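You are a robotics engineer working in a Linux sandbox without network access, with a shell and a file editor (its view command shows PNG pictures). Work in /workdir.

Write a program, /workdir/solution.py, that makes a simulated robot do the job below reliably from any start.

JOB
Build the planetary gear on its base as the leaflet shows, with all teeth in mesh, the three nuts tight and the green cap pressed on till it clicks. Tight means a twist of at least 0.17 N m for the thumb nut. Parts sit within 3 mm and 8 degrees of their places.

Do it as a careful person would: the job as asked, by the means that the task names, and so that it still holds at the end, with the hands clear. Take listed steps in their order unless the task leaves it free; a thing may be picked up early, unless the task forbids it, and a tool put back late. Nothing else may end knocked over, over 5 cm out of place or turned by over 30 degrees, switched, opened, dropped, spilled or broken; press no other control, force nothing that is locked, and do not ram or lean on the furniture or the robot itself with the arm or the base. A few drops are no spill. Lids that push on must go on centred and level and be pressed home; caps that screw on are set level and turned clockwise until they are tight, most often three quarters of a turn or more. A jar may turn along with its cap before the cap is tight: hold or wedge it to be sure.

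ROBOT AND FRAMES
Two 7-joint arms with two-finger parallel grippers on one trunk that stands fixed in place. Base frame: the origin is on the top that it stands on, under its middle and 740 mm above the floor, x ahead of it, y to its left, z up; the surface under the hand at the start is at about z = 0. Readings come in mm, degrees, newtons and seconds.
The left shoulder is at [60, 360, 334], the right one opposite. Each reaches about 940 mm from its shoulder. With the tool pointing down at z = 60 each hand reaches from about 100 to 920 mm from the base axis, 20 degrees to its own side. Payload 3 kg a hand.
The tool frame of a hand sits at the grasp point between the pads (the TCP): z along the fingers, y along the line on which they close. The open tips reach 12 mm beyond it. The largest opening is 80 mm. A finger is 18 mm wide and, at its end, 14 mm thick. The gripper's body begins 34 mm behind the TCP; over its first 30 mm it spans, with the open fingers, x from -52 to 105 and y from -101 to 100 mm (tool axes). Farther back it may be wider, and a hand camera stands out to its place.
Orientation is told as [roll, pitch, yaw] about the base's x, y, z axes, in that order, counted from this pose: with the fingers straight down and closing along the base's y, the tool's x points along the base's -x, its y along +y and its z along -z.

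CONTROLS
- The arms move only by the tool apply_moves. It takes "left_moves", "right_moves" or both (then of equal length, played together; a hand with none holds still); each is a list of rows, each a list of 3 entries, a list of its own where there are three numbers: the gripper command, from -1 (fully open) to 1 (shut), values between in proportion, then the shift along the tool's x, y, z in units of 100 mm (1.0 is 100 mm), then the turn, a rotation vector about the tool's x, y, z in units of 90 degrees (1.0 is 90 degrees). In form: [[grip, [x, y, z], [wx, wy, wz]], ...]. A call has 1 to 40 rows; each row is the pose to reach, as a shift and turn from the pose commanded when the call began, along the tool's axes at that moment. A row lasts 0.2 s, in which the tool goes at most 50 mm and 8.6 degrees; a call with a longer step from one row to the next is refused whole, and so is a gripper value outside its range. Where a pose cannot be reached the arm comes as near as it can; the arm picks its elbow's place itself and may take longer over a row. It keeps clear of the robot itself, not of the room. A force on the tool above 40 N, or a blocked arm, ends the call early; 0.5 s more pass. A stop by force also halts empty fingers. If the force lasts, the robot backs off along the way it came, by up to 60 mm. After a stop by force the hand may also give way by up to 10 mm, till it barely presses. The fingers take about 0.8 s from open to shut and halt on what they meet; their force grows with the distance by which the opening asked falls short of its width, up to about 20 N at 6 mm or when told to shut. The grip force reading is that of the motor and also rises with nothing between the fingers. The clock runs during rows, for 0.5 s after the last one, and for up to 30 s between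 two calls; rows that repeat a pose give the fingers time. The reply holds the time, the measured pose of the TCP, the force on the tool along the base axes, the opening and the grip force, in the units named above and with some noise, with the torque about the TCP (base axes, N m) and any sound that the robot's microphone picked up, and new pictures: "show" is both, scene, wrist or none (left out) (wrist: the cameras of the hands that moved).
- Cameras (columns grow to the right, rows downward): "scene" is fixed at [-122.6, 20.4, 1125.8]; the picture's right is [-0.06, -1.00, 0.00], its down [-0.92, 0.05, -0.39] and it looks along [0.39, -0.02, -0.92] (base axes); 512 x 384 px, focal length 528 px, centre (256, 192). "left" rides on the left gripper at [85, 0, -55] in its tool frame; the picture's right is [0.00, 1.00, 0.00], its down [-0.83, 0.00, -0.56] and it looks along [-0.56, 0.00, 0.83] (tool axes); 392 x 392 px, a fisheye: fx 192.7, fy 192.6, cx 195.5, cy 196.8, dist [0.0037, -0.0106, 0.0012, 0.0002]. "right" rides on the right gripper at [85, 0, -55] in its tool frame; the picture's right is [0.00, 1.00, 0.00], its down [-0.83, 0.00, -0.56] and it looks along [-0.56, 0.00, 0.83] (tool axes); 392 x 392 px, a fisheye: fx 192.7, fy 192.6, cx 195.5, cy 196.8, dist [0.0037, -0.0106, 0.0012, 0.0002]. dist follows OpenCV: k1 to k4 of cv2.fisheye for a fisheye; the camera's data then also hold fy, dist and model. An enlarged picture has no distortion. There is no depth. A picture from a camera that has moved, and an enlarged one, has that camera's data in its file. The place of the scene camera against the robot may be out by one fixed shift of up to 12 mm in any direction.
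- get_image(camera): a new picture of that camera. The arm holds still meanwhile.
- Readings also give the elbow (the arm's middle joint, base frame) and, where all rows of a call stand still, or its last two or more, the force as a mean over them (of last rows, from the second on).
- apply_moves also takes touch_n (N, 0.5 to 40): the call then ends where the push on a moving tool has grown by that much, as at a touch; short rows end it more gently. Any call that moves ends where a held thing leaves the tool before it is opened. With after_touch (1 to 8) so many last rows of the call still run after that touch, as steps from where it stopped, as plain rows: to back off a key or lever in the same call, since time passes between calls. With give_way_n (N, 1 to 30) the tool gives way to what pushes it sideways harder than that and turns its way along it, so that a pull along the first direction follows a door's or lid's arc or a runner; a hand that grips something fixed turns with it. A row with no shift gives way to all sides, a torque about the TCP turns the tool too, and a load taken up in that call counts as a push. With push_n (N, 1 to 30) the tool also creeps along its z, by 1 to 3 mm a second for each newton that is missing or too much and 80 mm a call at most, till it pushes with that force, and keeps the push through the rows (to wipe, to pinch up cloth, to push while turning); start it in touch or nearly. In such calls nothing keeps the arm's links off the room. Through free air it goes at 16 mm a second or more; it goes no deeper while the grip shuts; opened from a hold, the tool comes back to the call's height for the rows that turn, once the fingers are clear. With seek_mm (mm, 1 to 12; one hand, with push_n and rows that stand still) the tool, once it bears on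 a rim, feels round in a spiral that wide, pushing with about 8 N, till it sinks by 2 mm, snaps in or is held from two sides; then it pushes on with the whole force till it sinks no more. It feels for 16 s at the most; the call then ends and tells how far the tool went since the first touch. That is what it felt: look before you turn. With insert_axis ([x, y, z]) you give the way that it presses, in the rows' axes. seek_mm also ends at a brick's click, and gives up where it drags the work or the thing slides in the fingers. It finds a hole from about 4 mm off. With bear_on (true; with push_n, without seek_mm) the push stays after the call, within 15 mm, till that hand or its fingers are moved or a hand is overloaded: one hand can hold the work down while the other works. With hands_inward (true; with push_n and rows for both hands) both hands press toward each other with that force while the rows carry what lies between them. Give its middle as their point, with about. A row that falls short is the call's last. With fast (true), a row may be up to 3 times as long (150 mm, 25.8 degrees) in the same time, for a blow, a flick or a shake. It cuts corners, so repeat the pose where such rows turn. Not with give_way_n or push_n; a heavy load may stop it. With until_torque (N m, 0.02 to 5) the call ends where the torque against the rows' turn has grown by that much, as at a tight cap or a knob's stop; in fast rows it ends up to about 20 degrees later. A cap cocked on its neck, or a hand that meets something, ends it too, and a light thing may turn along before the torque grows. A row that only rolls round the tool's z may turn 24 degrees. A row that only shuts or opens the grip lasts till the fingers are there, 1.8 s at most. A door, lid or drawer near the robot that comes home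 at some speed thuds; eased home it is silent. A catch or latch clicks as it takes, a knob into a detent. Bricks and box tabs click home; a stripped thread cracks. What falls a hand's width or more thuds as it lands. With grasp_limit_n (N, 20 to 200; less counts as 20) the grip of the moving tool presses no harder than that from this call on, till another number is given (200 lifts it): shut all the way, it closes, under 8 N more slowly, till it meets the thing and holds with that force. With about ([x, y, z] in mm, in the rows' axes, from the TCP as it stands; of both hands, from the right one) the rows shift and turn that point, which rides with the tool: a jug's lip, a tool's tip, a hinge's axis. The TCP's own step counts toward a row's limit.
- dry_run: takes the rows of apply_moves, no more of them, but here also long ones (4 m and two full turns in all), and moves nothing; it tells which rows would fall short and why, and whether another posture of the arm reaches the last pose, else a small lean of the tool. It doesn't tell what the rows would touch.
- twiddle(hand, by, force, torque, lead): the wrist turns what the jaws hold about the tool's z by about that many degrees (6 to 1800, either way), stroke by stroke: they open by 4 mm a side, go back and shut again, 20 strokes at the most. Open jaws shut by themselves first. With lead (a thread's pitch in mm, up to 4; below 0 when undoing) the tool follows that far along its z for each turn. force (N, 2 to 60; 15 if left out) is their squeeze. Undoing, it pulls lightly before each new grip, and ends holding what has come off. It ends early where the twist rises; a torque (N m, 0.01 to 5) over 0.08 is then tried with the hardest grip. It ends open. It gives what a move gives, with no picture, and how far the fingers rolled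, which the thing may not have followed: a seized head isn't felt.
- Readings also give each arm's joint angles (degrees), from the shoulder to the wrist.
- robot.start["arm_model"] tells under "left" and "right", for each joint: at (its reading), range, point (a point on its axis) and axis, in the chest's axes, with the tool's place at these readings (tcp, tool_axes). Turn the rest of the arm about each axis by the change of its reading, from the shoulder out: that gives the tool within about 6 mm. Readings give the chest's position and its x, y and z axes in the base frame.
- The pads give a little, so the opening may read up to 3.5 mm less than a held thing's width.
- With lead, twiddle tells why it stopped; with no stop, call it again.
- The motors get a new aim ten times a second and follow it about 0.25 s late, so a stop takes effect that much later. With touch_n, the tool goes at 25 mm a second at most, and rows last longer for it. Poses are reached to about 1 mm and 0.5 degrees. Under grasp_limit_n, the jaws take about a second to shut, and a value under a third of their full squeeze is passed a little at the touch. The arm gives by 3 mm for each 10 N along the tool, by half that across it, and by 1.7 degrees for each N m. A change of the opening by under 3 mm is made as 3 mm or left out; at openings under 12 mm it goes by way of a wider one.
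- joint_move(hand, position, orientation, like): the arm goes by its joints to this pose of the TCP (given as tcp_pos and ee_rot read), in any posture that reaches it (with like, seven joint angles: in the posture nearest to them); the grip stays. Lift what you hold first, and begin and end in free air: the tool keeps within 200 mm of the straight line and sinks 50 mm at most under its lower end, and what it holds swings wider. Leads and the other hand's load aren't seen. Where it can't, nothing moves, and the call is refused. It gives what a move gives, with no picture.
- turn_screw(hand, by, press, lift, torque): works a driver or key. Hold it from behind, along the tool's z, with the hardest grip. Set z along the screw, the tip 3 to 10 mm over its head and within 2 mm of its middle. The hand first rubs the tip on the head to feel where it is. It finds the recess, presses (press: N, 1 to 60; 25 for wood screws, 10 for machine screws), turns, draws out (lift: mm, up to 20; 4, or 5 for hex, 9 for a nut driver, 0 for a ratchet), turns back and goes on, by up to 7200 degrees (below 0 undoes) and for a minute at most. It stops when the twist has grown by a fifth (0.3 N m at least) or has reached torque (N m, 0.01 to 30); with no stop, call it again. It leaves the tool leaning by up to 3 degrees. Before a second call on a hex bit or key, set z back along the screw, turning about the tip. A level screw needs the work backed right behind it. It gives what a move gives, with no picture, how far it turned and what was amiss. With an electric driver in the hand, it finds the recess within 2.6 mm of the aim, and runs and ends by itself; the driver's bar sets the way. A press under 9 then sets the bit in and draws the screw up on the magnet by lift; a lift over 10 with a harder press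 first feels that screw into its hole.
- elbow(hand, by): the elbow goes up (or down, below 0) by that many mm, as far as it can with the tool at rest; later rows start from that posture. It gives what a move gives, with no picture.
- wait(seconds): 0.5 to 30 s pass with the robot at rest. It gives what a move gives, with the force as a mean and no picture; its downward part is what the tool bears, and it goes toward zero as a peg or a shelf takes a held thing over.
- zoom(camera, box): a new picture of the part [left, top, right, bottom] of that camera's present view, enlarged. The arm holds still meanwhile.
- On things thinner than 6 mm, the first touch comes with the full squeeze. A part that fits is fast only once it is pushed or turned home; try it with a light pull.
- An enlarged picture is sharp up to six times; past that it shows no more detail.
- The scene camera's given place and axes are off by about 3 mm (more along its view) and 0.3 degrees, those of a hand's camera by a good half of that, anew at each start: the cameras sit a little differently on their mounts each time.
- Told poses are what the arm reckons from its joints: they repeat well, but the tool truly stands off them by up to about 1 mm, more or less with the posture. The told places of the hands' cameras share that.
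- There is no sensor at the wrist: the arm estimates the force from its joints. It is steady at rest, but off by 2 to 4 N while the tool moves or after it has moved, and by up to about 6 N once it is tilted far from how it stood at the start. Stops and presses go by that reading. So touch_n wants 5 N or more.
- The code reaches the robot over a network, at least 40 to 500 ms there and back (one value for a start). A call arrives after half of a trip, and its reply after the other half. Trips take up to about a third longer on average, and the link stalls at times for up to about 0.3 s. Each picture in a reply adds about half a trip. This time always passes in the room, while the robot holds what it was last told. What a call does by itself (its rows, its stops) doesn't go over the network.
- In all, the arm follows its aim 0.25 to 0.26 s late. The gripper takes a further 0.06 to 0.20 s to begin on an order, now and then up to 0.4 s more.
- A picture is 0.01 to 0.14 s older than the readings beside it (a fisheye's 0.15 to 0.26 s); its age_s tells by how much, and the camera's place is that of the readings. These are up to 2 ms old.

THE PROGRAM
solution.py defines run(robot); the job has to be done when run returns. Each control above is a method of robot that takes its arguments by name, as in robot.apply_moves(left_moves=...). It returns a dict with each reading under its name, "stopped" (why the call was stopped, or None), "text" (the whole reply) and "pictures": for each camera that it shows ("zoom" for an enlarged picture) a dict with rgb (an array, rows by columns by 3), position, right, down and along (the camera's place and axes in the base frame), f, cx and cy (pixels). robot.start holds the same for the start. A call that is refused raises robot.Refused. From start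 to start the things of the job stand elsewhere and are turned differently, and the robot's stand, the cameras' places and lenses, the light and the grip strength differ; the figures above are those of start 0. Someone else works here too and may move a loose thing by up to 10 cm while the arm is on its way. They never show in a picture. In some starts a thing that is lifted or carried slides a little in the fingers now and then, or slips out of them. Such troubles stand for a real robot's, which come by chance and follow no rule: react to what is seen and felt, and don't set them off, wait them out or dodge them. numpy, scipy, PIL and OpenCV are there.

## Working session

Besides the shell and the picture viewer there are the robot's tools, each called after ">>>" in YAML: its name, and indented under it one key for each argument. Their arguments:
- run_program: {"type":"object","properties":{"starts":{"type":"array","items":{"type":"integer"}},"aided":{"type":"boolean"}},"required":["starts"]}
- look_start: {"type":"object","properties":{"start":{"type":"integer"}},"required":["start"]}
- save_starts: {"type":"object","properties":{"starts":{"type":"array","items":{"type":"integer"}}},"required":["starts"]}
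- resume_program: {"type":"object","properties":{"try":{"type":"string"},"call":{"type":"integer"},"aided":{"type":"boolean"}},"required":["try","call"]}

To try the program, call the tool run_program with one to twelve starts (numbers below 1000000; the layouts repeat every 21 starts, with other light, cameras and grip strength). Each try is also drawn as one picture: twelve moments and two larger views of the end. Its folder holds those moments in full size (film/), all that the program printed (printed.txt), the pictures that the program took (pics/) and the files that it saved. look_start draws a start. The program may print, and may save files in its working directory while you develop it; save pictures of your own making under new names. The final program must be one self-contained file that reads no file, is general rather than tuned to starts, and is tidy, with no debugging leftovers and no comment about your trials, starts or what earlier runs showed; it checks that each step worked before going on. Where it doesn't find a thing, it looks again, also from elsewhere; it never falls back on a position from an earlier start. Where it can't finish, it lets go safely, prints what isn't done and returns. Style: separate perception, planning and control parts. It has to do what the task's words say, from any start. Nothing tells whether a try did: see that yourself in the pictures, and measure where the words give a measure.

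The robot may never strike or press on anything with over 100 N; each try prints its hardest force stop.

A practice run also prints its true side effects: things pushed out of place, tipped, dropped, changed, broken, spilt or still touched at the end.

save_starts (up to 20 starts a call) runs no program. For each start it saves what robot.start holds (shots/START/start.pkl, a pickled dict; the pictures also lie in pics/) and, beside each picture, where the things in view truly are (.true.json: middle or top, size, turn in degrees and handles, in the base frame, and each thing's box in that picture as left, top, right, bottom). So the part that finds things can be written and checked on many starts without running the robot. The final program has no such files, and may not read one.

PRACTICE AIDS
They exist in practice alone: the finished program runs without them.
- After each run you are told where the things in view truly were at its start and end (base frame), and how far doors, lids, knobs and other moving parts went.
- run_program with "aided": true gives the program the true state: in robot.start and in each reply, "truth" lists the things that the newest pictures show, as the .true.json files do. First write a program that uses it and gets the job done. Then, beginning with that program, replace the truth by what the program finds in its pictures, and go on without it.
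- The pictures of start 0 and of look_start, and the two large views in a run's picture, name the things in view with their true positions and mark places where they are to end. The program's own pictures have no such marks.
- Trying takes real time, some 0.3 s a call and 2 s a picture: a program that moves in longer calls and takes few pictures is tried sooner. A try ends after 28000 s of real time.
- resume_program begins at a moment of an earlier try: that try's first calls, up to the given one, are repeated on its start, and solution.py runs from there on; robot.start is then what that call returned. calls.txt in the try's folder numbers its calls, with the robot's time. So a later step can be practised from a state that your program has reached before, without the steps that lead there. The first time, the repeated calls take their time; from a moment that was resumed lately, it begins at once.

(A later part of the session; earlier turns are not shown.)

```bash
cd /workdir/dev; cat p1b_parts.py p2_view.py
```

```text
def thrice(make):
    return [make(angle) for angle in (0, 120, 240)]


# Every part stands on z = 0 of its own frame, with a tooth, arm, lug or flat on its x axis.
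PIN_CIRCLE, POST_CIRCLE = 36.0, 74.0
PLATE_TOP, POST_TOP, STAGE_HEIGHT = 12.0, 88.0, 25.0
GEAR = [Prism(circle(14.5, count=48), 0.0, 10.0),
        Prism(toothed([(13.5, 2.0), (17.5, 2.3), (20.35, 1.03)], 12), 1.2, 8.8),
        Prism(toothed([(13.5, 1.2), (19.9, 0.3)], 12), 0.2, 9.8, seen=False)]


def carrier_outline():
    corner = [(39 + 6 * math.sin(a), -2 - 6 * math.cos(a)) for a in np.linspace(0, np.pi / 2, 5)]
    hub = [polar(14.1, angle)[:2] for angle in np.linspace(34.6, 85.4, 6)]
    return repeated(corner + [(x, -y) for x, y in corner[::-1]] + hub, 3)


def lug(angle, height):
    centre = polar(POST_CIRCLE, angle)
    return Prism(circle(9.5, centre), 0.0, height, [circle(3.55, centre)], 0.5)


def post(angle):
    return Prism(circle(2.9, polar(POST_CIRCLE, angle)), PLATE_TOP, POST_TOP, bevel=0.9)


SHAPES = {
    "base": Shape([Prism(rectangle(-80.1, 98.0, -90.0, 90.0), 0.0, PLATE_TOP, bevel=0.5),
                   Prism(circle(7.4), PLATE_TOP, 26.0, bevel=1.0)] + thrice(post)
                  + [Prism(circle(5.1, (x, y), 16), PLATE_TOP, 14.7) for x in (-68, 86) for y in (-78, 78)], 2.5),
    "bush": Shape([Prism(circle(14.0), 0.0, 9.0, [circle(7.8)], 0.6)]),
    "carrier": Shape([Prism(carrier_outline(), 0.0, 5.0, [hexagon(15.5)])]
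                     + thrice(lambda a: Prism(circle(4.0, polar(PIN_CIRCLE, a)), 5.0, 22.0, bevel=2.0))),
    "ring": Shape([Prism(circle(66.05, count=144), 15.0, 25.0, [circle(57.2, count=144)]),
                   Prism(circle(60.0), 16.0, 23.8, [toothed([(52.0, 3.15), (58.0, 1.3)], 36) @ about_z(5)[:2, :2].T])]
                  + thrice(lambda a: lug(a, 25.0)), 2.5),
    "planet": Shape(GEAR + [Prism(circle(9.0), 10.0, 18.0, [circle(4.3)], 0.6)]),
    "sun": Shape(GEAR + [Prism(circle(12.0), 10.0, 19.8, bevel=0.6), Prism(hexagon(15.0), 19.8, 24.9, bevel=0.4)]),
    "bridge": Shape([Prism(circle(22.0), 10.2, 15.0, [circle(14.2)])]
                    + thrice(lambda a: Prism(rectangle(17, 68, -8.05, 8.05) @ about_z(a)[:2, :2].T, 10.2, 15.0))
                    + thrice(lambda a: lug(a, 15.0)), 2.0),
    "nut": Shape([Prism(circle(12.25), 4.0, 13.2, [circle(3.45)], 0.5), Prism(circle(7.5), 0.0, 4.0, [circle(3.45)])]),
    "wheel": Shape([Prism(circle(25.85), 16.0, 28.0, [circle(7.65)], 0.5), Prism(circle(13.8), 0.0, 16.0)]),
    "cap": Shape([Prism(circle(10.8), 8.0, 16.0, bevel=0.8), Prism(circle(7.1), 0.0, 8.0)]),
}
LEAFLET = Shape([Prism(rectangle(0, 302, -211, 211), -3.0, 0.0, seen=False)])
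LEAFLET_LEAN = Pose(rotation([0, -60, 0]), [0, 0, 4])
COLUMN = Shape([Prism(circle(80.0, count=32), 0.0, 330.0, seen=False)])
COUNT = {"bush": 1, "carrier": 2, "ring": 2, "planet": 6, "sun": 2, "bridge": 1, "nut": 3, "wheel": 1, "cap": 1}
PERIOD = {"carrier": 120, "ring": 120, "bridge": 120, "planet": 30, "sun": 60, "wheel": 20}    # others are round


class Part(Body):
    def __init__(self, kind, pose):
        super().__init__(SHAPES[kind], pose)
        self.kind = kind


# The hand, in its tool frame (z along the fingers).
TIP = 12.0
DOWN = np.diag([-1.0, 1.0, -1.0])


def hand_boxes(opening):
    """Boxes (x0, x1, y0, y1, lowest z) that enclose the hand; each runs on up to the wrist."""
    half = opening / 2
    boxes = [(-20, 20, -102, 102, -34), (-52, -26, -17, 17, -38), (70, 106, -12, 12, -44),
             (20, 72, -5, 5, -66), (-55, 55, -55, 55, -98)]
    for side in (-1, 1):
        boxes += [(-9, 9, *sorted((side * half, side * (half + 14.5))), TIP),
                  (-12, 12, *sorted((side * half, side * (half + 27))), -8)]
    return np.array(boxes, float)


def finger_body(tool, opening):
    """The fingers and the palm, as things that block the hand camera's view."""
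    half = opening / 2
    prisms = [Prism(rectangle(-20, 20, -102, 102), -60, -32, seen=False)]
    for side in (-1, 1):
        prisms += [Prism(rectangle(-10, 10, *sorted((side * (half - 0.7), side * (half + 15)))), -10, TIP, seen=False),
                   Prism(rectangle(-13, 13, *sorted((side * (half + 1), side * (half + 28)))), -32, -3, seen=False)]
    return Body(Shape(prisms), tool)


class PadOutline:
    """The edges of the wide open pads that the hand camera sees, as (y, z) ends in the plane x = 9."""

    SEGMENTS = [((49.3, 8.0), (49.3, -3.5)), ((48.0, -6.3), (41.0, -12.5)),
                ((41.5, 9.7), (48.0, 9.7)), ((34.5, -14.3), (38.0, -14.3))]
    prisms = ()

    def edges(self, eye):
        points, tangents = [], []
        for (first, last), side in itertools.product(self.SEGMENTS, (-1, 1)):
            first, last = (np.array([9.0, side * y, z]) for y, z in (first, last))
            count = round(norm(last - first) / 0.7)
            points.append(np.linspace(first, last, count))
            tangents.append(np.tile((last - first) / norm(last - first), (count, 1)))
        return np.array([np.vstack(points), np.vstack(tangents), np.vstack(points)])


# =============================================================================
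# Perception: pictures and model fitting
# =============================================================================

def sample(image, pixels):
    cells = np.clip(np.round(pixels), 0, np.array(image.shape[1::-1]) - 1).astype(int)
    return image[cells[..., 1], cells[..., 0]]


class View:
    """A picture with its camera: pose (columns: right, down, along) and lens."""

    BINS = 12
    FISHEYE_RIM = 1.05
    OPPONENTS = np.array([[0.33, 0.33, 0.33], [0.7, -0.7, 0.0], [0.35, 0.35, -0.7]], np.float32)

    def __init__(self, picture, pose):
        self.rgb, self.pose = picture["rgb"], pose
        self.focal = np.array([picture["f"], picture.get("fy", picture["f"])])
        self.centre = np.array([picture["cx"], picture["cy"]]) - 0.5
        self.distortion = picture["dist"] if picture.get("model") == "fisheye" else None
        self.valid = np.ones(self.rgb.shape[:2], bool)
        if self.distortion is not None:
            rows, columns = np.indices(self.valid.shape)
            self.valid = np.hypot(columns - self.centre[0], rows - self.centre[1]) < self.FISHEYE_RIM * self.focal[0]

    def project(self, points):
        local = (np.asarray(points, float) - self.pose.p) @ self.pose.R
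        if self.distortion is None:
            return self.centre + self.focal * local[..., :2] / np.maximum(local[..., 2:], 1e-3)
        radius = np.maximum(np.linalg.norm(local[..., :2], axis=-1, keepdims=True), 1e-9)
        angle = np.arctan2(radius, local[..., 2:])
        bent = angle * (1 + sum(k * angle ** (2 * n + 2) for n, k in enumerate(self.distortion)))
        return self.centre + self.focal * local[..., :2] * bent / radius

    def shows(self, pixels, margin=3):
        size = np.array(self.rgb.shape[1::-1])
        return ((pixels >= margin) & (pixels <= size - 1 - margin)).all(-1) & sample(self.valid, pixels)

    def scale(self, point):
        """Pixels per mm around a point."""
        pixels = self.project(point + np.vstack([np.zeros(3), np.eye(3)]))
        return norm(pixels[1:] - pixels[0]) / math.sqrt(2)

    @cached_property
    def gradients(self):
        image = cv2.GaussianBlur(np.sqrt(self.rgb.astype(np.float32) + 25) @ self.OPPONENTS.T, (0, 0), 0.9)
        return [cv2.Scharr(image, cv2.CV_32F, *order, scale=25 / 32) for order in ((1, 0), (0, 1))]

    @cached_property
    def faint(self):
        """Edge strength that just stands out from the picture's grain."""
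        gx, gy = self.gradients
        strength = np.sqrt((gx ** 2 + gy ** 2).sum(-1))
        return 1.0 + 2.5 * float(np.percentile(strength[self.valid], 30))

    def edge_maps(self, slack):
        """For each direction, how surely such an edge lies within slack pixels (0 to 1)."""
        gx, gy = self.gradients
        total = (gx ** 2 + gy ** 2).sum(-1) + 1e-6
        maps = []
        for angle in np.arange(self.BINS) * np.pi / self.BINS:
            across = ((gx * math.cos(angle) + gy * math.sin(angle)) ** 2).sum(-1)
            strength = np.sqrt(across) * (across / total) ** 3
            sure = strength / (strength + 2 * self.faint)
            if slack > 0.7:
                size = 2 * round(slack) + 1
                sure = (sure + cv2.dilate(sure, cv2.getStructuringElement(cv2.MORPH_ELLIPSE, (size, size)))) / 2
            maps.append(np.pad((sure * self.valid)[1:-1, 1:-1], 1))
        return np.array(maps)

    def edge_strength(self, pixels, normals):
        """Strength of the picture's edges across the normals, at pixels (rows) x (columns) x 2."""
        grid = pixels.astype(np.float32)
        gx, gy = (cv2.remap(g, grid[..., 0], grid[..., 1], cv2.INTER_CUBIC) for g in self.gradients)
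        across = ((gx * normals[:, None, :1] + gy * normals[:, None, 1:]) ** 2).sum(-1)
        return np.sqrt(across) * across / ((gx ** 2 + gy ** 2).sum(-1) + 1e-6)

    def trace(self, points, tangents):
        """Pixels of edge points, and the edges' normals in the picture."""
        pixels = self.project(points)
        along = self.project(points + 0.1 * tangents) - pixels
        return pixels, along[:, ::-1] * [1, -1] / np.maximum(np.linalg.norm(along, axis=1), 1e-9)[:, None]


def visible_edges(view, body, others=(), everywhere=False):
    """Points and tangents, in the body's frame, of the edges that the view shows (or would, were it wider)."""
    eye = view.pose.p
    points, tangents, probes = body.shape.edges(body.pose.inverse().apply(eye))
    probes = body.pose.apply(probes)
    rays = (probes - eye) / np.linalg.norm(probes - eye, axis=1)[:, None]
    seen = np.abs((rays * (tangents @ body.pose.R.T)).sum(1)) < 0.96
    if not everywhere:
        seen &= view.shows(view.project(probes))
    for blocker in [body] + [other for other in others if other is not body]:
        seen[seen] = ~blocker.hides(probes[seen], eye)
    return points[seen], tangents[seen]


def edge_offsets(view, pixels, normals, reach):
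    """For each pixel, the offset along its normal to the likeliest edge, and that edge's strength."""
    offsets = np.arange(-math.ceil(2 * reach) - 1, math.ceil(2 * reach) + 2) / 2
    strength = view.edge_strength(pixels[:, None] + normals[:, None] * offsets[:, None], normals)
    before, middle, after = strength[:, :-2], strength[:, 1:-1], strength[:, 2:]
    merit = np.sqrt(middle) * ((middle >= before) & (middle > after)) * np.exp(-(offsets[1:-1] / reach) ** 2)
    best = np.arange(len(pixels)), merit.argmax(1)
    fraction = (before - after)[best] / np.minimum(2 * (before - 2 * middle + after)[best], -1e-6)
    return offsets[1:-1][best[1]] + np.clip(fraction, -0.5, 0.5) / 2, middle[best] * (merit[best] > 0)


def search(view, bodies, others, shifts, turns, slack, points=500, everywhere=False):
    """Moves the bodies together by that turn (about the first one) and shift at which their edges
    fall best on the picture's. slack (mm) is how far an edge may be off. Returns the score, 0 to 1."""
    starts = [body.pose for body in bodies]
    centre = starts[0].p
    maps = view.edge_maps(slack * view.scale(centre))
    best = (0.0, starts)
    for turn in turns:
        poses = [Pose(turn @ start.R, centre + turn @ (start.p - centre)) for start in starts]
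        for body, pose in zip(bodies, poses):
            body.pose = pose
        edges = [visible_edges(view, body, list(bodies) + list(others), everywhere) for body in bodies]
        spots = np.vstack([pose.apply(p) for pose, (p, _) in zip(poses, edges)])
        tangents = np.vstack([t @ pose.R.T for pose, (_, t) in zip(poses, edges)])
        if len(spots) < 12:
            continue
        every = slice(None, None, 1 + len(spots) // points)
        pixels, normals = view.trace(spots[every], tangents[every])
        bins = np.round(np.arctan2(normals[:, 1], normals[:, 0]) / np.pi * view.BINS).astype(int) % view.BINS
        slopes = np.stack([view.project(spots[every] + step) - pixels for step in np.eye(3)], 1)
        scores = sum(sample(maps[b], pixel + shifts @ slope) for b, pixel, slope in zip(bins, pixels, slopes)) / len(bins)
        if scores.max() > best[0]:
            best = (float(scores.max()), [pose.shifted(shifts[scores.argmax()]) for pose in poses])
    for body, pose in zip(bodies, best[1]):
        body.pose = pose
    return best[0]


def grid(step, *spans):
    """Shifts on a grid; each span is a vector, covered in both directions."""
    axes = [np.outer(np.linspace(-1, 1, 2 * math.ceil(norm(span) / step) + 1), span) for span in spans]
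    return np.array([sum(parts) for parts in itertools.product(*axes)])


def turns_about(axis, span, step):
    return [rotation(np.asarray(axis) * angle) for angle in np.arange(-span, span + step / 2, step)]


class Freedom:
    """A small motion that some bodies may have made together, away from where they are expected.
    spread: standard deviations of the shifts along and the turns about the frame's axes."""

    def __init__(self, bodies, spread, frame):
        self.bodies, self.frame = bodies, frame
        self.spread = np.maximum(np.array(spread, float), 1e-3)
        self.amount = np.zeros(6)

    def slopes(self, points):
        """Motion of the points for each unit of the six amounts."""
        axes = self.frame.R.T[:, None]
        return np.concatenate([np.broadcast_to(axes, (3, len(points), 3)),
                               np.cross(axes, points - self.frame.p) * np.pi / 180])

    def advance(self, step):
        self.amount += step
        motion = self.frame @ Pose(rotation(step[3:]), step[:3]) @ self.frame.inverse()
        for body in self.bodies:
            body.pose = motion @ body.pose
        self.frame = self.frame.shifted(self.frame.R @ step[:3])


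def refine(view, freedoms, others=(), reaches=(1.6, 1.2, 0.9, 0.7, 0.5, 0.5, 0.5)):
    """Fits the bodies of the freedoms to the picture's edges, looking within reaches (mm) of them.
    Returns, for each body, the share of its visible edges that the picture bears out."""
    bodies = list({id(body): body for freedom in freedoms for body in freedom.bodies}.values())
    prior = np.concatenate([freedom.spread ** -2 for freedom in freedoms])
    support = {}
    for stage, reach in enumerate(reaches):
        if stage % 3 == 0:
            edges = [visible_edges(view, body, bodies + list(others)) for body in bodies]
        matrix = np.diag(prior)
        pull = -prior * np.concatenate([freedom.amount for freedom in freedoms])
        for body, (points, tangents) in zip(bodies, edges):
            support[body] = 0.0
            if len(points) < 8:
                continue
            points = body.pose.apply(points)
            pixels, normals = view.trace(points, tangents @ body.pose.R.T)
            scale = view.scale(points.mean(0))
            window = max(reach * scale, 1.0 + reach)
            offsets, strength = edge_offsets(view, pixels, normals, window)
            noise = max(0.3, 0.1 * scale) * math.sqrt(max(1.0, len(points) / 80))
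            weights = (np.clip(strength / view.faint - 0.5, 0, 3) / 3
                       / (1 + (offsets / (0.6 * window)) ** 2) ** 2 / noise ** 2)
            gain = np.stack([((view.project(points + 0.1 * step) - pixels) * normals).sum(1) * 10
                             for step in np.eye(3)], 1)
            slopes = np.concatenate([(freedom.slopes(points) * gain).sum(-1) * (body in freedom.bodies)
                                     for freedom in freedoms])
            matrix += slopes * weights @ slopes.T
            pull += slopes @ (weights * offsets)
            support[body] = float(np.mean((strength > view.faint) & (np.abs(offsets) < max(0.9, 0.4 * scale))))
        for freedom, step in zip(freedoms, np.linalg.solve(matrix, pull).reshape(-1, 6)):
            freedom.advance(step)
    return support
```

```bash
cd /workdir/dev; cat p3_find.py
```

```text
# =============================================================================
# Perception: finding things on the table
# =============================================================================

PAINT = {    # hue from, hue to, least saturation, relative to the grey of the table
    "ring": (195, 250, 0.22), "bridge": (10, 30, 0.55), "planet": (31, 58, 0.42), "sun": (-18, 11, 0.42),
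    "cap": (95, 175, 0.28), "nut": (33, 58, 0.4), "bush": (12, 34, 0.3)}
SEARCH_ORDER = ("ring", "bridge", "wheel", "planet", "sun", "cap", "nut", "bush", "carrier")
LEAST_SCORE = {"planet": 0.78, "carrier": 0.3}
TABLE_HALF_WIDTH = 595.0


def level_grid(span, step):
    return grid(step, [span, 0, 0], [0, span, 0])


class Overhead(View):
    """A hand camera's picture, redrawn as if the camera looked straight down at the table."""

    CELL = 2.0

    def __init__(self, view, blockers):
        eye = view.pose.p
        reach = 1.35 * eye[2]
        xs = np.arange(max(60, eye[0] - reach), min(700, eye[0] + reach), self.CELL)
        ys = np.arange(eye[1] - reach, eye[1] + reach, self.CELL)
        self.floor = np.stack(np.broadcast_arrays(xs[:, None], ys, 0.0), -1)
        pixels = view.project(self.floor).astype(np.float32)
        picture = {"rgb": cv2.remap(view.rgb, pixels[..., 0], pixels[..., 1], cv2.INTER_CUBIC),
                   "f": eye[2] / self.CELL, "cx": (eye[1] - ys[0]) / self.CELL + 0.5,
                   "cy": (eye[0] - xs[0]) / self.CELL + 0.5}
        super().__init__(picture, Pose([[0, 1, 0], [1, 0, 0], [0, 0, -1]], eye))
        self.valid = view.shows(pixels)
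        self.slant = np.linalg.norm(self.floor - eye, axis=-1) / eye[2]
        for body in blockers:
            self.leave_out(body)
        smooth = cv2.GaussianBlur(self.rgb.astype(np.float32), (0, 0), 0.8)
        grey = np.median(smooth[self.valid & (self.slant < 1.12)], axis=0)
        self.hue, self.saturation, self.value = cv2.split(cv2.cvtColor(smooth / grey, cv2.COLOR_RGB2HSV))

    def leave_out(self, body, margin=3):
        """Marks what a known body covers, and margin (cells) around it, as not to be searched."""
        hidden = body.hides(self.floor.reshape(-1, 3), self.pose.p).reshape(self.valid.shape)
        self.valid &= cv2.dilate(hidden.astype(np.uint8), np.ones((2 * margin + 1,) * 2, np.uint8)) == 0

    def painted(self, kind):
        """Where the picture has the kind's colour; the wheel and the leaflet are white."""
        if kind not in PAINT:
            return (self.value > 1.35) & (self.saturation < 0.25)
        first, last, least = PAINT[kind]
        return ((self.hue - first) % 360 < last - first) & (self.saturation > least) & (self.value > 0.4)

    def by_colour(self, kind):
        """The patch of the kind's colour that is most like its footprint: (score, part)."""
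        shape = SHAPES[kind]
        span = np.arange(-math.ceil(shape.radius / self.CELL) - 5, math.ceil(shape.radius / self.CELL) + 6)
        xy = np.stack(np.meshgrid(span, span), -1) * self.CELL * (1 - shape.height / self.pose.p[2])
        share = np.mean([shape.covers(xy @ about_z(angle)[:2, :2]) for angle in range(0, 120, 7)], axis=0)
        painted = self.painted(kind).astype(np.float32)
        match = (cv2.filter2D(painted * self.valid, -1, share / (share ** 2).sum())
                 - cv2.filter2D(painted, -1, (share == 0) / (share == 0).sum())) / self.slant ** 0.5
        cell = np.unravel_index(match.argmax(), match.shape)
        middle = self.floor[cell] + (self.pose.p - self.floor[cell]) * 0.7 * shape.height / self.pose.p[2]
        return float(match[cell]), Part(kind, Pose.upright(middle * [1, 1, 0]))

    def by_outline(self, kind, turns):
        """The place where the kind's edges fall best on the picture's: (score, part)."""
        places = self.floor[::2, ::2][(self.valid & (self.slant < 1.45))[::2, ::2]]
        if not len(places):
            return 0.0, None
        part = Part(kind, Pose.upright(places[np.linalg.norm(places - self.pose.p, axis=1).argmin()]))
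        search(self, [part], [], places - part.pose.p, turns, 2.5, points=160, everywhere=True)
        return self.settle(part, 4.0, turns_about(UPRIGHT, 6, 2)), part

    def settle(self, part, span, turns):
        return search(self, [part], [], level_grid(span, 1.0), turns, 0.0, everywhere=True)


def find_base(overheads):
    score, base = max((top.by_outline("base", turns_about(UPRIGHT, 12, 3)) for top in overheads),
                      key=lambda found: found[0])
    return base if score > 0.3 else None


def find_leaflet(overheads):
    """The leaflet's white board: bright just inside its foot and sides, and not just outside."""
    foot = [(0, y, 0) for y in range(-200, 201, 20)]
    sides = [(x, y, 0) for x in range(10, 130, 15) for y in (-211, 211)]
    inward = np.array([(6, 0, 0)] * len(foot) + [(0, -6 * np.sign(y), 0) for _, y, _ in sides])
    border = np.array(foot + sides)
    places = np.array(list(itertools.product(np.arange(400, 640, 4.0), np.arange(-360, 360, 5.0), [0.0])))
    best = (0.0, None)
    for yaw in np.arange(-15, 15.1, 1.5):
        pose = Pose.upright(np.zeros(3), yaw) @ LEAFLET_LEAN
        scores = np.zeros(len(places))
        for top, sign in itertools.product(overheads, (1, -1)):
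            pixels = top.project(places[:, None] + pose.apply(border + sign * inward))
            scores += sign * sample(np.pad((top.painted("leaflet") & top.valid)[1:-1, 1:-1], 1), pixels).mean(1)
        if scores.max() > best[0]:
            best = (scores.max(), Body(LEAFLET, pose.shifted(places[scores.argmax()])))
    return best[1] if best[0] > 0.3 else None


def find_parts(overheads, base, known, wanted):
    """Up to wanted[kind] parts of each kind that lie around the base, other than the known bodies."""
    parts, overheads = [], [copy.copy(top) for top in overheads]
    for top in overheads:
        top.valid = top.valid & (np.abs(top.floor[..., 1] - base.pose.p[1]) < TABLE_HALF_WIDTH)
        for body in known:
            top.leave_out(body, 4)
    for kind in SEARCH_ORDER:
        turns = turns_about(UPRIGHT, PERIOD.get(kind, 0) / 2, 5)
        if kind == "carrier":
            for top in overheads:
                top.leave_out(base, 1)
        for _ in range(wanted[kind]):
            sightings = [(*(top.by_outline(kind, turns[::2]) if kind == "carrier" else top.by_colour(kind)), top)
                         for top in overheads]
            score, part, top = max(sightings, key=lambda found: found[0])
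            if score < LEAST_SCORE.get(kind, 0.45):
                break
            if kind != "carrier":
                top.settle(part, 10.0 if kind == "bridge" else 4.0, turns)
            parts.append(part)
            for top in overheads:
                top.leave_out(part)
    return parts


# =============================================================================
# Perception: close looks
# =============================================================================

SUN_HEXAGON = Shape(SHAPES["sun"].prisms[-1:], 0.8)


def tell_hexagon(view, sun, others):
    """A sun's teeth repeat twice as often as the flats of its hexagon: picks the turn that fits those."""
    top = Body(SUN_HEXAGON, sun.pose)
    search(view, [top], others, level_grid(0.3, 0.3), [np.eye(3), rotation(30 * sun.pose.R[:, 2])], 0.0)
    sun.pose = Pose(top.pose.R, sun.pose.p)


def tell_facets(view, wheel):
    """Turns the wheel's model so that one of the 18 faint ridges on its rim lies on its x axis."""
    angles = np.radians(np.arange(0, 360, 2.0))
    outward = np.c_[np.cos(angles), np.sin(angles), 0 * angles] @ wheel.pose.R.T
    rim = wheel.pose.raised(wheel.shape.height - 0.5).p + wheel.shape.radius * outward
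    pixels, normals = view.trace(rim, np.cross(UPRIGHT, outward))
    gain = ((view.project(rim + outward) - pixels) * normals).sum(1)
    offsets, strength = edge_offsets(view, pixels, normals, 0.6 * view.scale(wheel.pose.p))
    usable = (((view.pose.p - rim) * outward).sum(1) < 0) & (strength > view.faint)
    wave = (np.clip(offsets / gain, -0.4, 0.4) * np.exp(18j * angles))[usable].sum()
    wheel.pose = wheel.pose.turned(np.angle(wave, deg=True) / 18)


def locate_loose(view, part, others):
    """Fits a part that lies flat, near where it is thought to be. Returns its support, 0 to 1."""
    turns = {"planet": (15, 3), "sun": (15, 3), "carrier": (15, 3), "ring": (8, 1), "bridge": (8, 1)}
    search(view, [part], others, level_grid(12.0, 1.0), turns_about(UPRIGHT, *turns.get(part.kind, (0, 1))), 0.6)
    turn = 3.0 if part.kind in turns else 0.0
    height = part.pose.p[2]
    support = refine(view, [Freedom([part], [2, 2, 0.5, 0.1, 0.1, turn], part.pose)], others)[part]
    part.pose = Pose.upright([*part.pose.p[:2], height], part.pose.yaw)
    if part.kind == "sun":
        tell_hexagon(view, part, others)
    if part.kind == "wheel":
        tell_facets(view, part)
    return support


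def locate_gear(view, base, built, others, doubt, height_doubt):
    """Fits the base with what is built on it; the doubts (mm) tell how far off it may be. Returns the supports."""
    bodies = [base] + list(built)
    search(view, bodies, others, level_grid(doubt, 0.7), turns_about(UPRIGHT, 2.0 * (doubt > 4), 1.0), 0.4)
    whole = Freedom(bodies, [1.5, 1.5, height_doubt, 0.1, 0.1, 0.6], base.pose.raised(40))
    each = [Freedom([part], play_of(part.kind), part.pose) for part in built]
    return refine(view, [whole] + each, others)


def play_of(kind):
    """How far a part in the gear may have shifted and turned since it was last seen."""
    turn = {"ring": 0.2, "bridge": 0.2, "carrier": 1.0, "planet": 2.0, "sun": 2.0}.get(kind, 0.0)
    return [0.3, 0.3, 0.1, 0.1, 0.1, turn]


def locate_held(view, part, tool, others):
    """Fits the part in the fingers. Returns its support, and whether it has slid or swung in them."""
    expected = part.pose
    twist = {"planet": 9, "sun": 3, "carrier": 4, "ring": 3, "bridge": 2}.get(part.kind, 0)
    twists = turns_about(UPRIGHT, twist, max(twist / 3, 0.1))
    sag = 1.0 if part.shape.radius > 40 else 0.15
    along, across, down = tool.R.T

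    search(view, [part], others, grid(0.5, 1.5 * down, 0.5 * across), twists, 0.3)
    firm = refine(view, [Freedom([part], [0.4, 0.3, 0.7, sag, sag, twist], tool)], others)[part]
    still, part.pose = part.pose, expected
    swings = [swing @ turn for swing in turns_about(across, 18, 3) for turn in twists[::3]]
    search(view, [part], others, grid(1.0, 10 * along, 8 * down, 1.0 * across), swings, 0.6)
    free = refine(view, [Freedom([part], [3.0, 0.5, 3.0, 1.5, 3.0, twist], tool)], others)[part]

    far = part.pose.apart(expected)[0] > 3.0 or part.pose.tilt - still.tilt > 2.5
    if free > firm + (0.0 if far else 0.12):
        return free, True
    part.pose = still
    return firm, False
```

```bash
cd /workdir/dev; cat p4_plan.py
```

```text
# =============================================================================
# Planning: the gear
# =============================================================================

class Slot:
    """A part's place in the gear, in the base's frame.
    entry: height above its seat at which the part first meets others; on: the slot that centres it;
    meshes: (slot, ratio) pairs that tell how far it must turn when those are turned."""

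    def __init__(self, name, kind, height, entry, yaw=0.0, offset=(0, 0, 0), on=None, meshes=()):
        self.name, self.kind, self.entry, self.on, self.meshes = name, kind, entry, on, meshes
        self.pose = Pose.upright(offset, yaw).raised(height)


def leaflet_steps():
    """The leaflet's steps; each is a list of slots that may be filled in any order."""
    steps, sun = [[Slot("bush", "bush", PLATE_TOP, 14.0)]], None
    for stage, level in ((1, PLATE_TOP), (2, PLATE_TOP + STAGE_HEIGHT)):
        carrier = Slot(f"carrier {stage}", "carrier", level + 9, 5.0, 60, on=sun, meshes=[(sun, 1)] if sun else [])
        ring = Slot(f"ring {stage}", "ring", level, POST_TOP - level)
        planets = [Slot(f"planet {stage}{letter}", "planet", level + 14, 17.0, angle + 15, polar(PIN_CIRCLE, angle),
                        carrier, [(carrier, -2)]) for letter, angle in zip("abc", (60, 180, 300))]
        sun = Slot(f"sun {stage}", "sun", level + 14, 10.0, on=carrier,
                   meshes=[(carrier, 2)] + [(planet, -1 / 3) for planet in planets])
        steps += [[carrier], [ring], planets, [sun]]
    bridge = Slot("bridge", "bridge", 62.0, POST_TOP - 62.0)
    nuts = [Slot(f"nut {letter}", "nut", 77.0, POST_TOP - 77.0, offset=polar(POST_CIRCLE, angle))
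            for letter, angle in zip("abc", (0, 120, 240))]
    wheel = Slot("wheel", "wheel", 71.0, 6.0, 30, on=sun, meshes=[(sun, 1)])
    return steps + [[bridge], nuts, [wheel], [Slot("cap", "cap", 91.0, 8.0, on=wheel)]]


class Table:
    """What is known of the things on the table."""

    BACKLASH = {"planet": 2.0, "sun": 2.0}

    def __init__(self, shoulders):
        self.columns = [Body(COLUMN, Pose.upright(p * [1, 1, 0])) for p in [*shoulders, np.zeros(3)]]
        self.base = self.leaflet = None
        self.loose, self.built = [], {}

    def things(self, but=None):
        """All that the hands must keep off."""
        known = [self.base, self.leaflet, *self.loose, *self.built.values()]
        return [body for body in known if body is not None and body is not but]

    def wanted(self):
        """How many parts of each kind are not built in yet."""
        return {kind: count - sum(slot.kind == kind for slot in self.built) for kind, count in COUNT.items()}

    def turn_of(self, slot):
        """How far the slot's part is turned from where the leaflet has it."""
        return wrap(self.built[slot].pose.yaw - self.base.pose.yaw - slot.pose.yaw, PERIOD.get(slot.kind, 1e-9))

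    def goal(self, slot):
        """Where the slot's part must go, given how the parts that it sits on and meshes with really lie."""
        pose = self.base.pose @ slot.pose
        position = pose.p
        if slot.on:
            support = self.built[slot.on].pose.p
            position = support + about_z(self.turn_of(slot.on)) @ (position - (self.base.pose @ slot.on.pose).p)
        turn = sum(ratio * self.turn_of(other) for other, ratio in slot.meshes)
        backlash = self.BACKLASH.get(slot.kind, 0.0)
        return Pose.upright(position, pose.yaw + turn - np.clip(turn, -backlash, backlash))

    def level(self, stand=None):
        """Sets the gear upright, at stand if given, with its parts at their known heights."""
        fitted = self.base.pose
        self.base.pose = stand or Pose.upright([*fitted.apply([0, 0, 40])[:2], fitted.p[2]], fitted.yaw)
        for slot, part in self.built.items():
            local = fitted.inverse() @ part.pose
            part.pose = self.base.pose @ Pose.upright([*local.p[:2], slot.pose.p[2]], local.yaw)


# =============================================================================
# Planning: grips and routes
# =============================================================================

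ROUND_GRIPS = {    # width, height of the finger tips above the part's foot
    "bush": (28.0, 2.2), "planet": (18.0, 12.0), "sun": (24.0, 12.0), "nut": (24.5, 5.0), "wheel": (51.8, 17.5),
    "cap": (21.6, 9.5)}
GRIP_ROOM, RELEASE_ROOM = 15.0, 7.0    # how much wider than a part the fingers open


class Grip:
    """The tool's pose in a part's frame, and the width of what the fingers hold."""

    def __init__(self, place, yaw, width, tips, lean=0.0):
        turn = about_z(yaw) @ rotation([0, lean, 0]) @ DOWN
        lowest_corner = turn @ [-9.0 * (lean > 0), 0, TIP]
        self.pose, self.width, self.lean = Pose(turn, place + tips * UPRIGHT - lowest_corner), width, lean

    def opening(self, room):
        return min(80.0, self.width + room)


def building_grips(kind):
    """Upright grips by which a part can be put into the gear."""
    if kind == "carrier":    # across two of its pins
        return [Grip(polar(PIN_CIRCLE / 2, a), a + flip, 70.4, 11.0) for a in (60, 180, 300) for flip in (0, 180)]
    if kind == "ring":       # by its wall, between the lugs
        return [Grip(polar(59.2, a), a + flip, 13.5, 15.0)
                for a in range(5, 360, 10) if 20 < a % 120 < 100 for flip in (90, 270)]
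    if kind == "bridge":     # across an arm, near the middle
        return [Grip(polar(34.0, a), a + flip, 16.1, 9.0) for a in (0, 120, 240) for flip in (0, 180)]
    if kind == "sun":        # by two flats of its hexagon
        return [Grip(np.zeros(3), a, 15.0, 20.8) for a in range(30, 360, 60)]
    return [Grip(np.zeros(3), a, *ROUND_GRIPS[kind]) for a in range(0, 360, 10)]


def leaning_grips(kind):
    """Grips for a part that lies too near the arm's foot, or the gear, for an upright hand."""
    if kind not in ROUND_GRIPS:
        return []
    return [Grip(np.zeros(3), yaw, *ROUND_GRIPS[kind], lean)
            for lean in (12, 20, 28, 36, 44, 51, 57) for yaw in range(0, 360, 10)]


def surface_of(bodies):
    return np.vstack([body.surface for body in bodies] + [np.zeros((0, 3))])


def load_box(part, tool):
    local = tool.inverse().apply(part.surface)
    return np.r_[local[:, 0].min(), local[:, 0].max(), local[:, 1].min(), local[:, 1].max(), local[:, 2].max() + 12]


def clearance(tool, boxes, points, upward=1.0):
    """Least gap from the hand's boxes to the points and the table; gaps along the tool count upward times."""
    corners = np.vstack([boxes[:, [i, j, 4]] for i in (0, 1) for j in (2, 3)])
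    least = upward * tool.apply(corners)[:, 2].min()
    local = (points - tool.p) @ tool.R
    x, y, z = local[(np.abs(local[:, :2]).max(1, initial=0) < 190) & (local[:, 2] < boxes[:, 4].max() + 30)].T[..., None]
    gaps = np.max([boxes[:, 0] - x, x - boxes[:, 1], boxes[:, 2] - y, y - boxes[:, 3], upward * (z - boxes[:, 4])], 0)
    return float(gaps.min(initial=least))


class Reach:
    """Where an arm works well, in polar terms around its shoulder."""

    def __init__(self, shoulder):
        self.shoulder = shoulder * [1, 1, 0]

    def split(self, tool):
        """Distance and bearing from the shoulder, height, the wrist's turn, and the tool's lean (3 numbers)."""
        offset, upright = tool.p - self.shoulder, Pose(tool.R @ DOWN, tool.p)
        wrist = wrap(upright.yaw - bearing(offset) - 45) + 45
        lean = Rotation.from_matrix(about_z(-upright.yaw) @ upright.R).as_rotvec(degrees=True)
        return np.r_[norm(offset[:2]), bearing(offset), offset[2], wrist, lean]

    def join(self, terms):
        distance, heading, height, wrist = terms[:4]
        return Pose(about_z(heading + wrist) @ rotation(terms[4:]) @ DOWN,
                    self.shoulder + polar(distance, heading) + height * UPRIGHT)

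    def strain(self, tool):
        """How awkward the pose is for the arm; infinite where it is out of reach."""
        distance, heading, _, wrist = self.split(tool)[:4]
        outward, sideways, up = about_z(-heading) @ -tool.R[:, 2]
        inward, aside = math.degrees(math.atan2(outward, up)), math.degrees(math.asin(sideways))
        spare = inward - np.interp(distance, [110, 140, 180, 230, 275, 330, 500], [56, 48, 30, 15, 0, -18, -45])
        stretch = distance + 250 * outward
        if spare < 0 or stretch > 740 or abs(aside) > 30 or not -100 < wrist < 185:
            return math.inf
        return (max(0.0, 18 - spare) / 5 + max(0.0, stretch - 520) / 50 + ((wrist - 15) / 110) ** 2
                + math.hypot(inward, 1.5 * aside) / 8)

    def route(self, start, goal, boxes, points):
        """Legs from start to goal: up, round the shoulder as low as is safe, and down."""
        distance, angle = start.apart(goal)
        terms = np.linspace(self.split(start), self.split(goal), 2 + int(max(distance / 20, angle / 8)))
        heights = []
        for row in terms:
            tool = self.join(row)
            while clearance(tool, boxes, points) < 14 and tool.p[2] < 330:
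                tool = tool.raised(4.0)
            heights.append(tool.p[2])
        heights = np.max([np.pad(heights, 1, "edge")[k:k + len(heights)] for k in range(3)], axis=0)
        terms[:, 2] = np.minimum(np.maximum.accumulate(heights), np.maximum.accumulate(heights[::-1])[::-1])
        across = [self.join(row) for row in terms]
        return [[across[0]], across[1:], [goal]]


class Plan:
    """Take part with grip, by the arm on side, and put it at goal: into slot, or else down on the table."""

    def __init__(self, cost, side, part, grip, goal, slot=None):
        self.cost, self.side, self.part, self.grip, self.goal, self.slot = cost, side, part, grip, goal, slot
        self.grasp, self.release = part.pose @ grip.pose, goal @ grip.pose


class Planner:
    """Finds ways to fill slots, the easiest first."""

    def __init__(self, table, reaches):
        self.table, self.reaches = table, reaches

    def effort(self, side, tool, opening, points, least):
        """Cost of having the hand there: the arm's strain, and more the tighter the room is."""
        strain = self.reaches[side].strain(tool)
        if strain == math.inf:
            return strain
        room = clearance(tool, hand_boxes(opening), points, upward=4.0)
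        return strain + 25 / min(room, 20) if room >= least else math.inf

    def obstacles(self, around, but=None):
        points = surface_of(self.table.things(but) + self.table.columns)
        return points[np.linalg.norm(points[:, :2] - around[:2], axis=1) < 280]

    def pickups(self, side, part, grips, instead=None):
        points = self.obstacles(part.pose.p, but=instead or part)
        costs = [self.effort(side, part.pose @ grip.pose, grip.opening(GRIP_ROOM), points, 3.0) for grip in grips]
        return [(cost, grip) for cost, grip in zip(costs, grips) if cost < math.inf]

    def seatings(self, side, slots, grips):
        """For each grip, the (cost, goal, slot) at which the hand can let go of the part."""
        points = self.obstacles(self.table.base.pose.p)
        known, found = {}, {grip: [] for grip in grips}
        for slot in slots:
            goal = self.table.goal(slot)
            for turn, grip in itertools.product(range(0, 360, PERIOD.get(slot.kind, 10)), grips):
                turned = goal.turned(turn)
                tool = turned @ grip.pose
                key = (slot, *np.round(np.r_[tool.p, 50 * tool.R[:, 0]], 1))
                if key not in known:
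                    known[key] = self.effort(side, tool, grip.opening(RELEASE_ROOM), points, 4.0)
                if known[key] < math.inf:
                    found[grip].append((known[key], turned, slot))
        return found

    def direct(self, slots, parts, sides):
        """Plans that take one of the parts straight to one of the slots."""
        grips, plans = building_grips(slots[0].kind), []
        for side in sides:
            seatings = self.seatings(side, slots, grips)
            for part in parts:
                for cost, grip in self.pickups(side, part, grips):
                    options = [(more + abs(wrap(goal.yaw - part.pose.yaw)) / 200, goal, slot)
                               for more, goal, slot in seatings[grip]]
                    for more, goal, slot in sorted(options, key=lambda option: option[0])[:3]:
                        plans.append(Plan(cost + more, side, part, grip, goal, slot))
        return sorted(plans, key=lambda plan: plan.cost)

    def free_spots(self, part):
        """Places on the table with room for the part and the fingers around it."""
        middle = self.table.base.pose.p[1]
        spots = np.array(list(itertools.product(np.arange(200, 580, 20.0), middle + np.arange(-520, 521, 20.0), [0.0])))
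        points = surface_of(self.table.things(but=part) + self.table.columns)[::5, :2]
        room = part.shape.radius + 28
        return [spot for spot in spots if np.linalg.norm(points - spot[:2], axis=1).min() > room]

    def relays(self, slots, parts, sides):
        """Plans that set a part down where an arm can take it to one of the slots."""
        grips, plans = building_grips(slots[0].kind), []
        usable = {side: [grip for grip, seats in self.seatings(side, slots, grips).items() if seats]
                  for side in self.reaches}
        for part, side in itertools.product(parts, sides):
            shoulder = self.reaches[side].shoulder
            pickups = self.pickups(side, part, grips + leaning_grips(part.kind))
            pickups = sorted(pickups, key=lambda pickup: pickup[0])[:12]
            spots = [spot for spot in self.free_spots(part) if pickups and 310 < norm(spot - shoulder) < 640
                     and any(usable[taker] and 320 < norm(spot - reach.shoulder) < 620
                             for taker, reach in self.reaches.items())]
            enough = len(plans) + 20
            for spot in sorted(spots, key=lambda spot: norm(spot - part.pose.p))[:60]:
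                swing = bearing(spot - shoulder) - bearing(part.pose.p - shoulder)
                moved = Part(part.kind, Pose.upright(spot, part.pose.yaw + swing))
                onward = [cost for taker in self.reaches for cost, _ in self.pickups(taker, moved, usable[taker], part)]
                if onward:
                    down = {grip: cost for cost, grip in self.pickups(side, moved, [g for _, g in pickups], part)}
                    plans += [Plan(cost + (down[grip] + min(onward)) / 3, side, part, grip, moved.pose)
                              for cost, grip in pickups if grip in down]
                if len(plans) >= enough:
                    break
        return sorted(plans, key=lambda plan: plan.cost)
```

```bash
cd /workdir/dev; cat p5_arm.py
```

```text
# =============================================================================
# Control
# =============================================================================

class Trouble(Exception):
    """A step did not go as planned."""


def tool_pose(reply, side):
    turn = Rotation.from_euler("xyz", reply[f"{side}_ee_rot"], degrees=True).as_matrix()
    return Pose(turn @ DOWN, reply[f"{side}_tcp_pos"])


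def camera_pose(picture):
    axes = np.array([picture["right"], picture["down"], picture["along"]]).T
    return Pose(Rotation.from_matrix(axes).as_matrix(), picture["position"])


def paced(waypoints, step, turn):
    """Poses along the waypoints, at most step (mm) and turn (degrees) apart, that start and end gently."""
    efforts = [max(np.divide(a.apart(b), (step, turn))) for a, b in zip(waypoints, waypoints[1:])]
    marks = np.r_[0.0, np.cumsum(efforts)]
    if marks[-1] < 0.01:
        return []
    count = math.ceil(marks[-1]) + (2 if step > 8 else 0)
    strides = np.minimum(1.0, np.minimum(np.arange(1, count + 1), np.arange(count, 0, -1)) / (3 if step > 8 else 1))
    places = np.interp(np.cumsum(strides) / strides.sum() * marks[-1], marks, np.arange(len(marks)))
    index = np.minimum(places.astype(int), len(efforts) - 1)
    return [waypoints[i].toward(waypoints[i + 1], place - i) for i, place in zip(index, places)]


class Camera:
    """A hand's camera. Its place on the hand is calibrated on the open finger pads."""

    def __init__(self, robot, side):
        self.robot, self.side = robot, side
        self.sample = robot.start["pictures"][side]
        self.told = tool_pose(robot.start, side).inverse() @ camera_pose(self.sample)
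        pads = Body(PadOutline(), Pose.upright(np.zeros(3)))
        view = View(self.sample, self.told)
        search(view, [pads], [], grid(0.7, *5.0 * np.eye(3)), [np.eye(3)], 0.4)
        refine(view, [Freedom([pads], [3, 3, 3, 0, 0, 0], pads.pose)], reaches=(1.0, 0.8, 0.6, 0.6))
        self.mount = self.told.shifted(-pads.pose.p)

    def look(self, tool, points=None):
        """A picture, enlarged around the points if given, and the tool's pose as it was taken."""
        box = None if points is None else self.box_around(tool, points)
        if box is None:
            picture = self.robot.get_image(camera=self.side)["pictures"][self.side]
        else:
            picture = self.robot.zoom(camera=self.side, box=box)["pictures"]["zoom"]
        tool = camera_pose(picture) @ self.told.inverse()
        return View(picture, tool @ self.mount), tool

    def box_around(self, tool, points):
        """The part of the fisheye picture whose enlargement shows the points; None if they fill too much of it."""
        view = View(self.sample, tool @ self.mount)
        local = view.pose.inverse().apply(points)
        slopes = local[:, :2] / np.maximum(local[:, 2:], 1.0)
        middle, half = (slopes.min(0) + slopes.max(0)) / 2, max(np.ptp(slopes, axis=0).max() / 2, 0.2)
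        if half > 0.85:
            return None
        corners = middle + half * np.array([[-1, -1], [1, -1], [-1, 1], [1, 1]])
        (a, b, c, d) = view.project(view.pose.apply(np.c_[corners, np.ones(4)]))
        box = [max(a[0], c[0]), max(a[1], b[1]), min(b[0], d[0]), min(c[1], d[1])]
        return [int(edge) for edge in np.clip(np.round(box), 0, view.rgb.shape[0])]


class Arm:
    """An arm with its gripper. aim is the pose last commanded, tool the pose last measured."""

    def __init__(self, robot, side):
        self.robot, self.side = robot, side
        self.camera = Camera(robot, side)
        shoulder = np.array(robot.start["chest position"]) + robot.start["arm_model"][side]["point"][0]
        self.reach = Reach(shoulder)
        self.grip = -1.0
        self.read(robot.start)
        self.aim = self.tool

    def read(self, reply):
        self.reply = reply
        self.tool, self.opening = tool_pose(reply, self.side), reply[f"{self.side}_opening"]

    def rows(self, poses):
        steps = [self.aim.inverse() @ pose for pose in poses]
        return {f"{self.side}_moves": [
            [self.grip, (step.p / 100).tolist(), (Rotation.from_matrix(step.R).as_rotvec(degrees=True) / 90).tolist()]
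            for step in steps]}

    def play(self, poses, **options):
        """Goes through the poses; returns why it was stopped, or None."""
        while poses:
            count = next((n for n, pose in enumerate(poses) if n == 40 or self.aim.apart(pose)[1] > 160), len(poses))
            self.read(self.robot.apply_moves(**self.rows(poses[:count]), **options))
            self.aim, poses = poses[count - 1], poses[count:]
            if self.reply["stopped"] or set(options) - {"touch_n"}:
                self.aim = self.tool
                return self.reply["stopped"]
            if self.aim.apart(self.tool)[0] > 8:
                self.aim = self.tool
                return "fell short"
        return None

    def travel(self, legs, step=44.0, turn=7.8, rest=0):
        """Goes along the legs through free air, and then rests for that many rows."""
        poses, start = [], self.aim
        for leg in legs:
            poses += paced([start] + leg, step, turn)
            start = leg[-1]
        stopped = self.play(poses + [start] * rest)
        if stopped:
            raise Trouble(f"the {self.side} arm was stopped: {stopped}")

    def glide(self, goal, step=6.0):
        """A short, slow move through free air; the next move makes up for a part of its error."""
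        self.travel([[goal]], step, step / 2)
        self.aim = self.aim.toward(self.tool, 0.4)

    def feel(self, goal, step, force=8.0):
        """Moves toward the goal until the tool meets something; returns whether it did."""
        start, way = self.aim, goal.p - self.aim.p
        if not self.play(paced([start, goal], step, 2.0), touch_n=force):
            return False
        self.aim = start.toward(goal, (self.tool.p - start.p) @ way / (way @ way))
        return True

    def reaches(self, poses):
        """Whether the arm could go through the poses."""
        return "fall short" not in self.robot.dry_run(**self.rows(poses))["text"]

    def open_to(self, opening):
        self.grip = 1 - opening / 40
        self.play([self.aim])

    def shut(self):
        self.grip = 1.0
        self.play([self.aim, self.aim])

    def holds(self, width):
        return width - 4.5 < self.opening < width + 2.5

    def fingers(self, tool):
        return finger_body(tool, self.opening)

    def twist(self, angle, lead, torque):
        self.read(self.robot.twiddle(hand=self.side, by=angle, lead=lead, torque=torque))
        self.aim, self.grip = self.tool, 1 - self.opening / 40
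```

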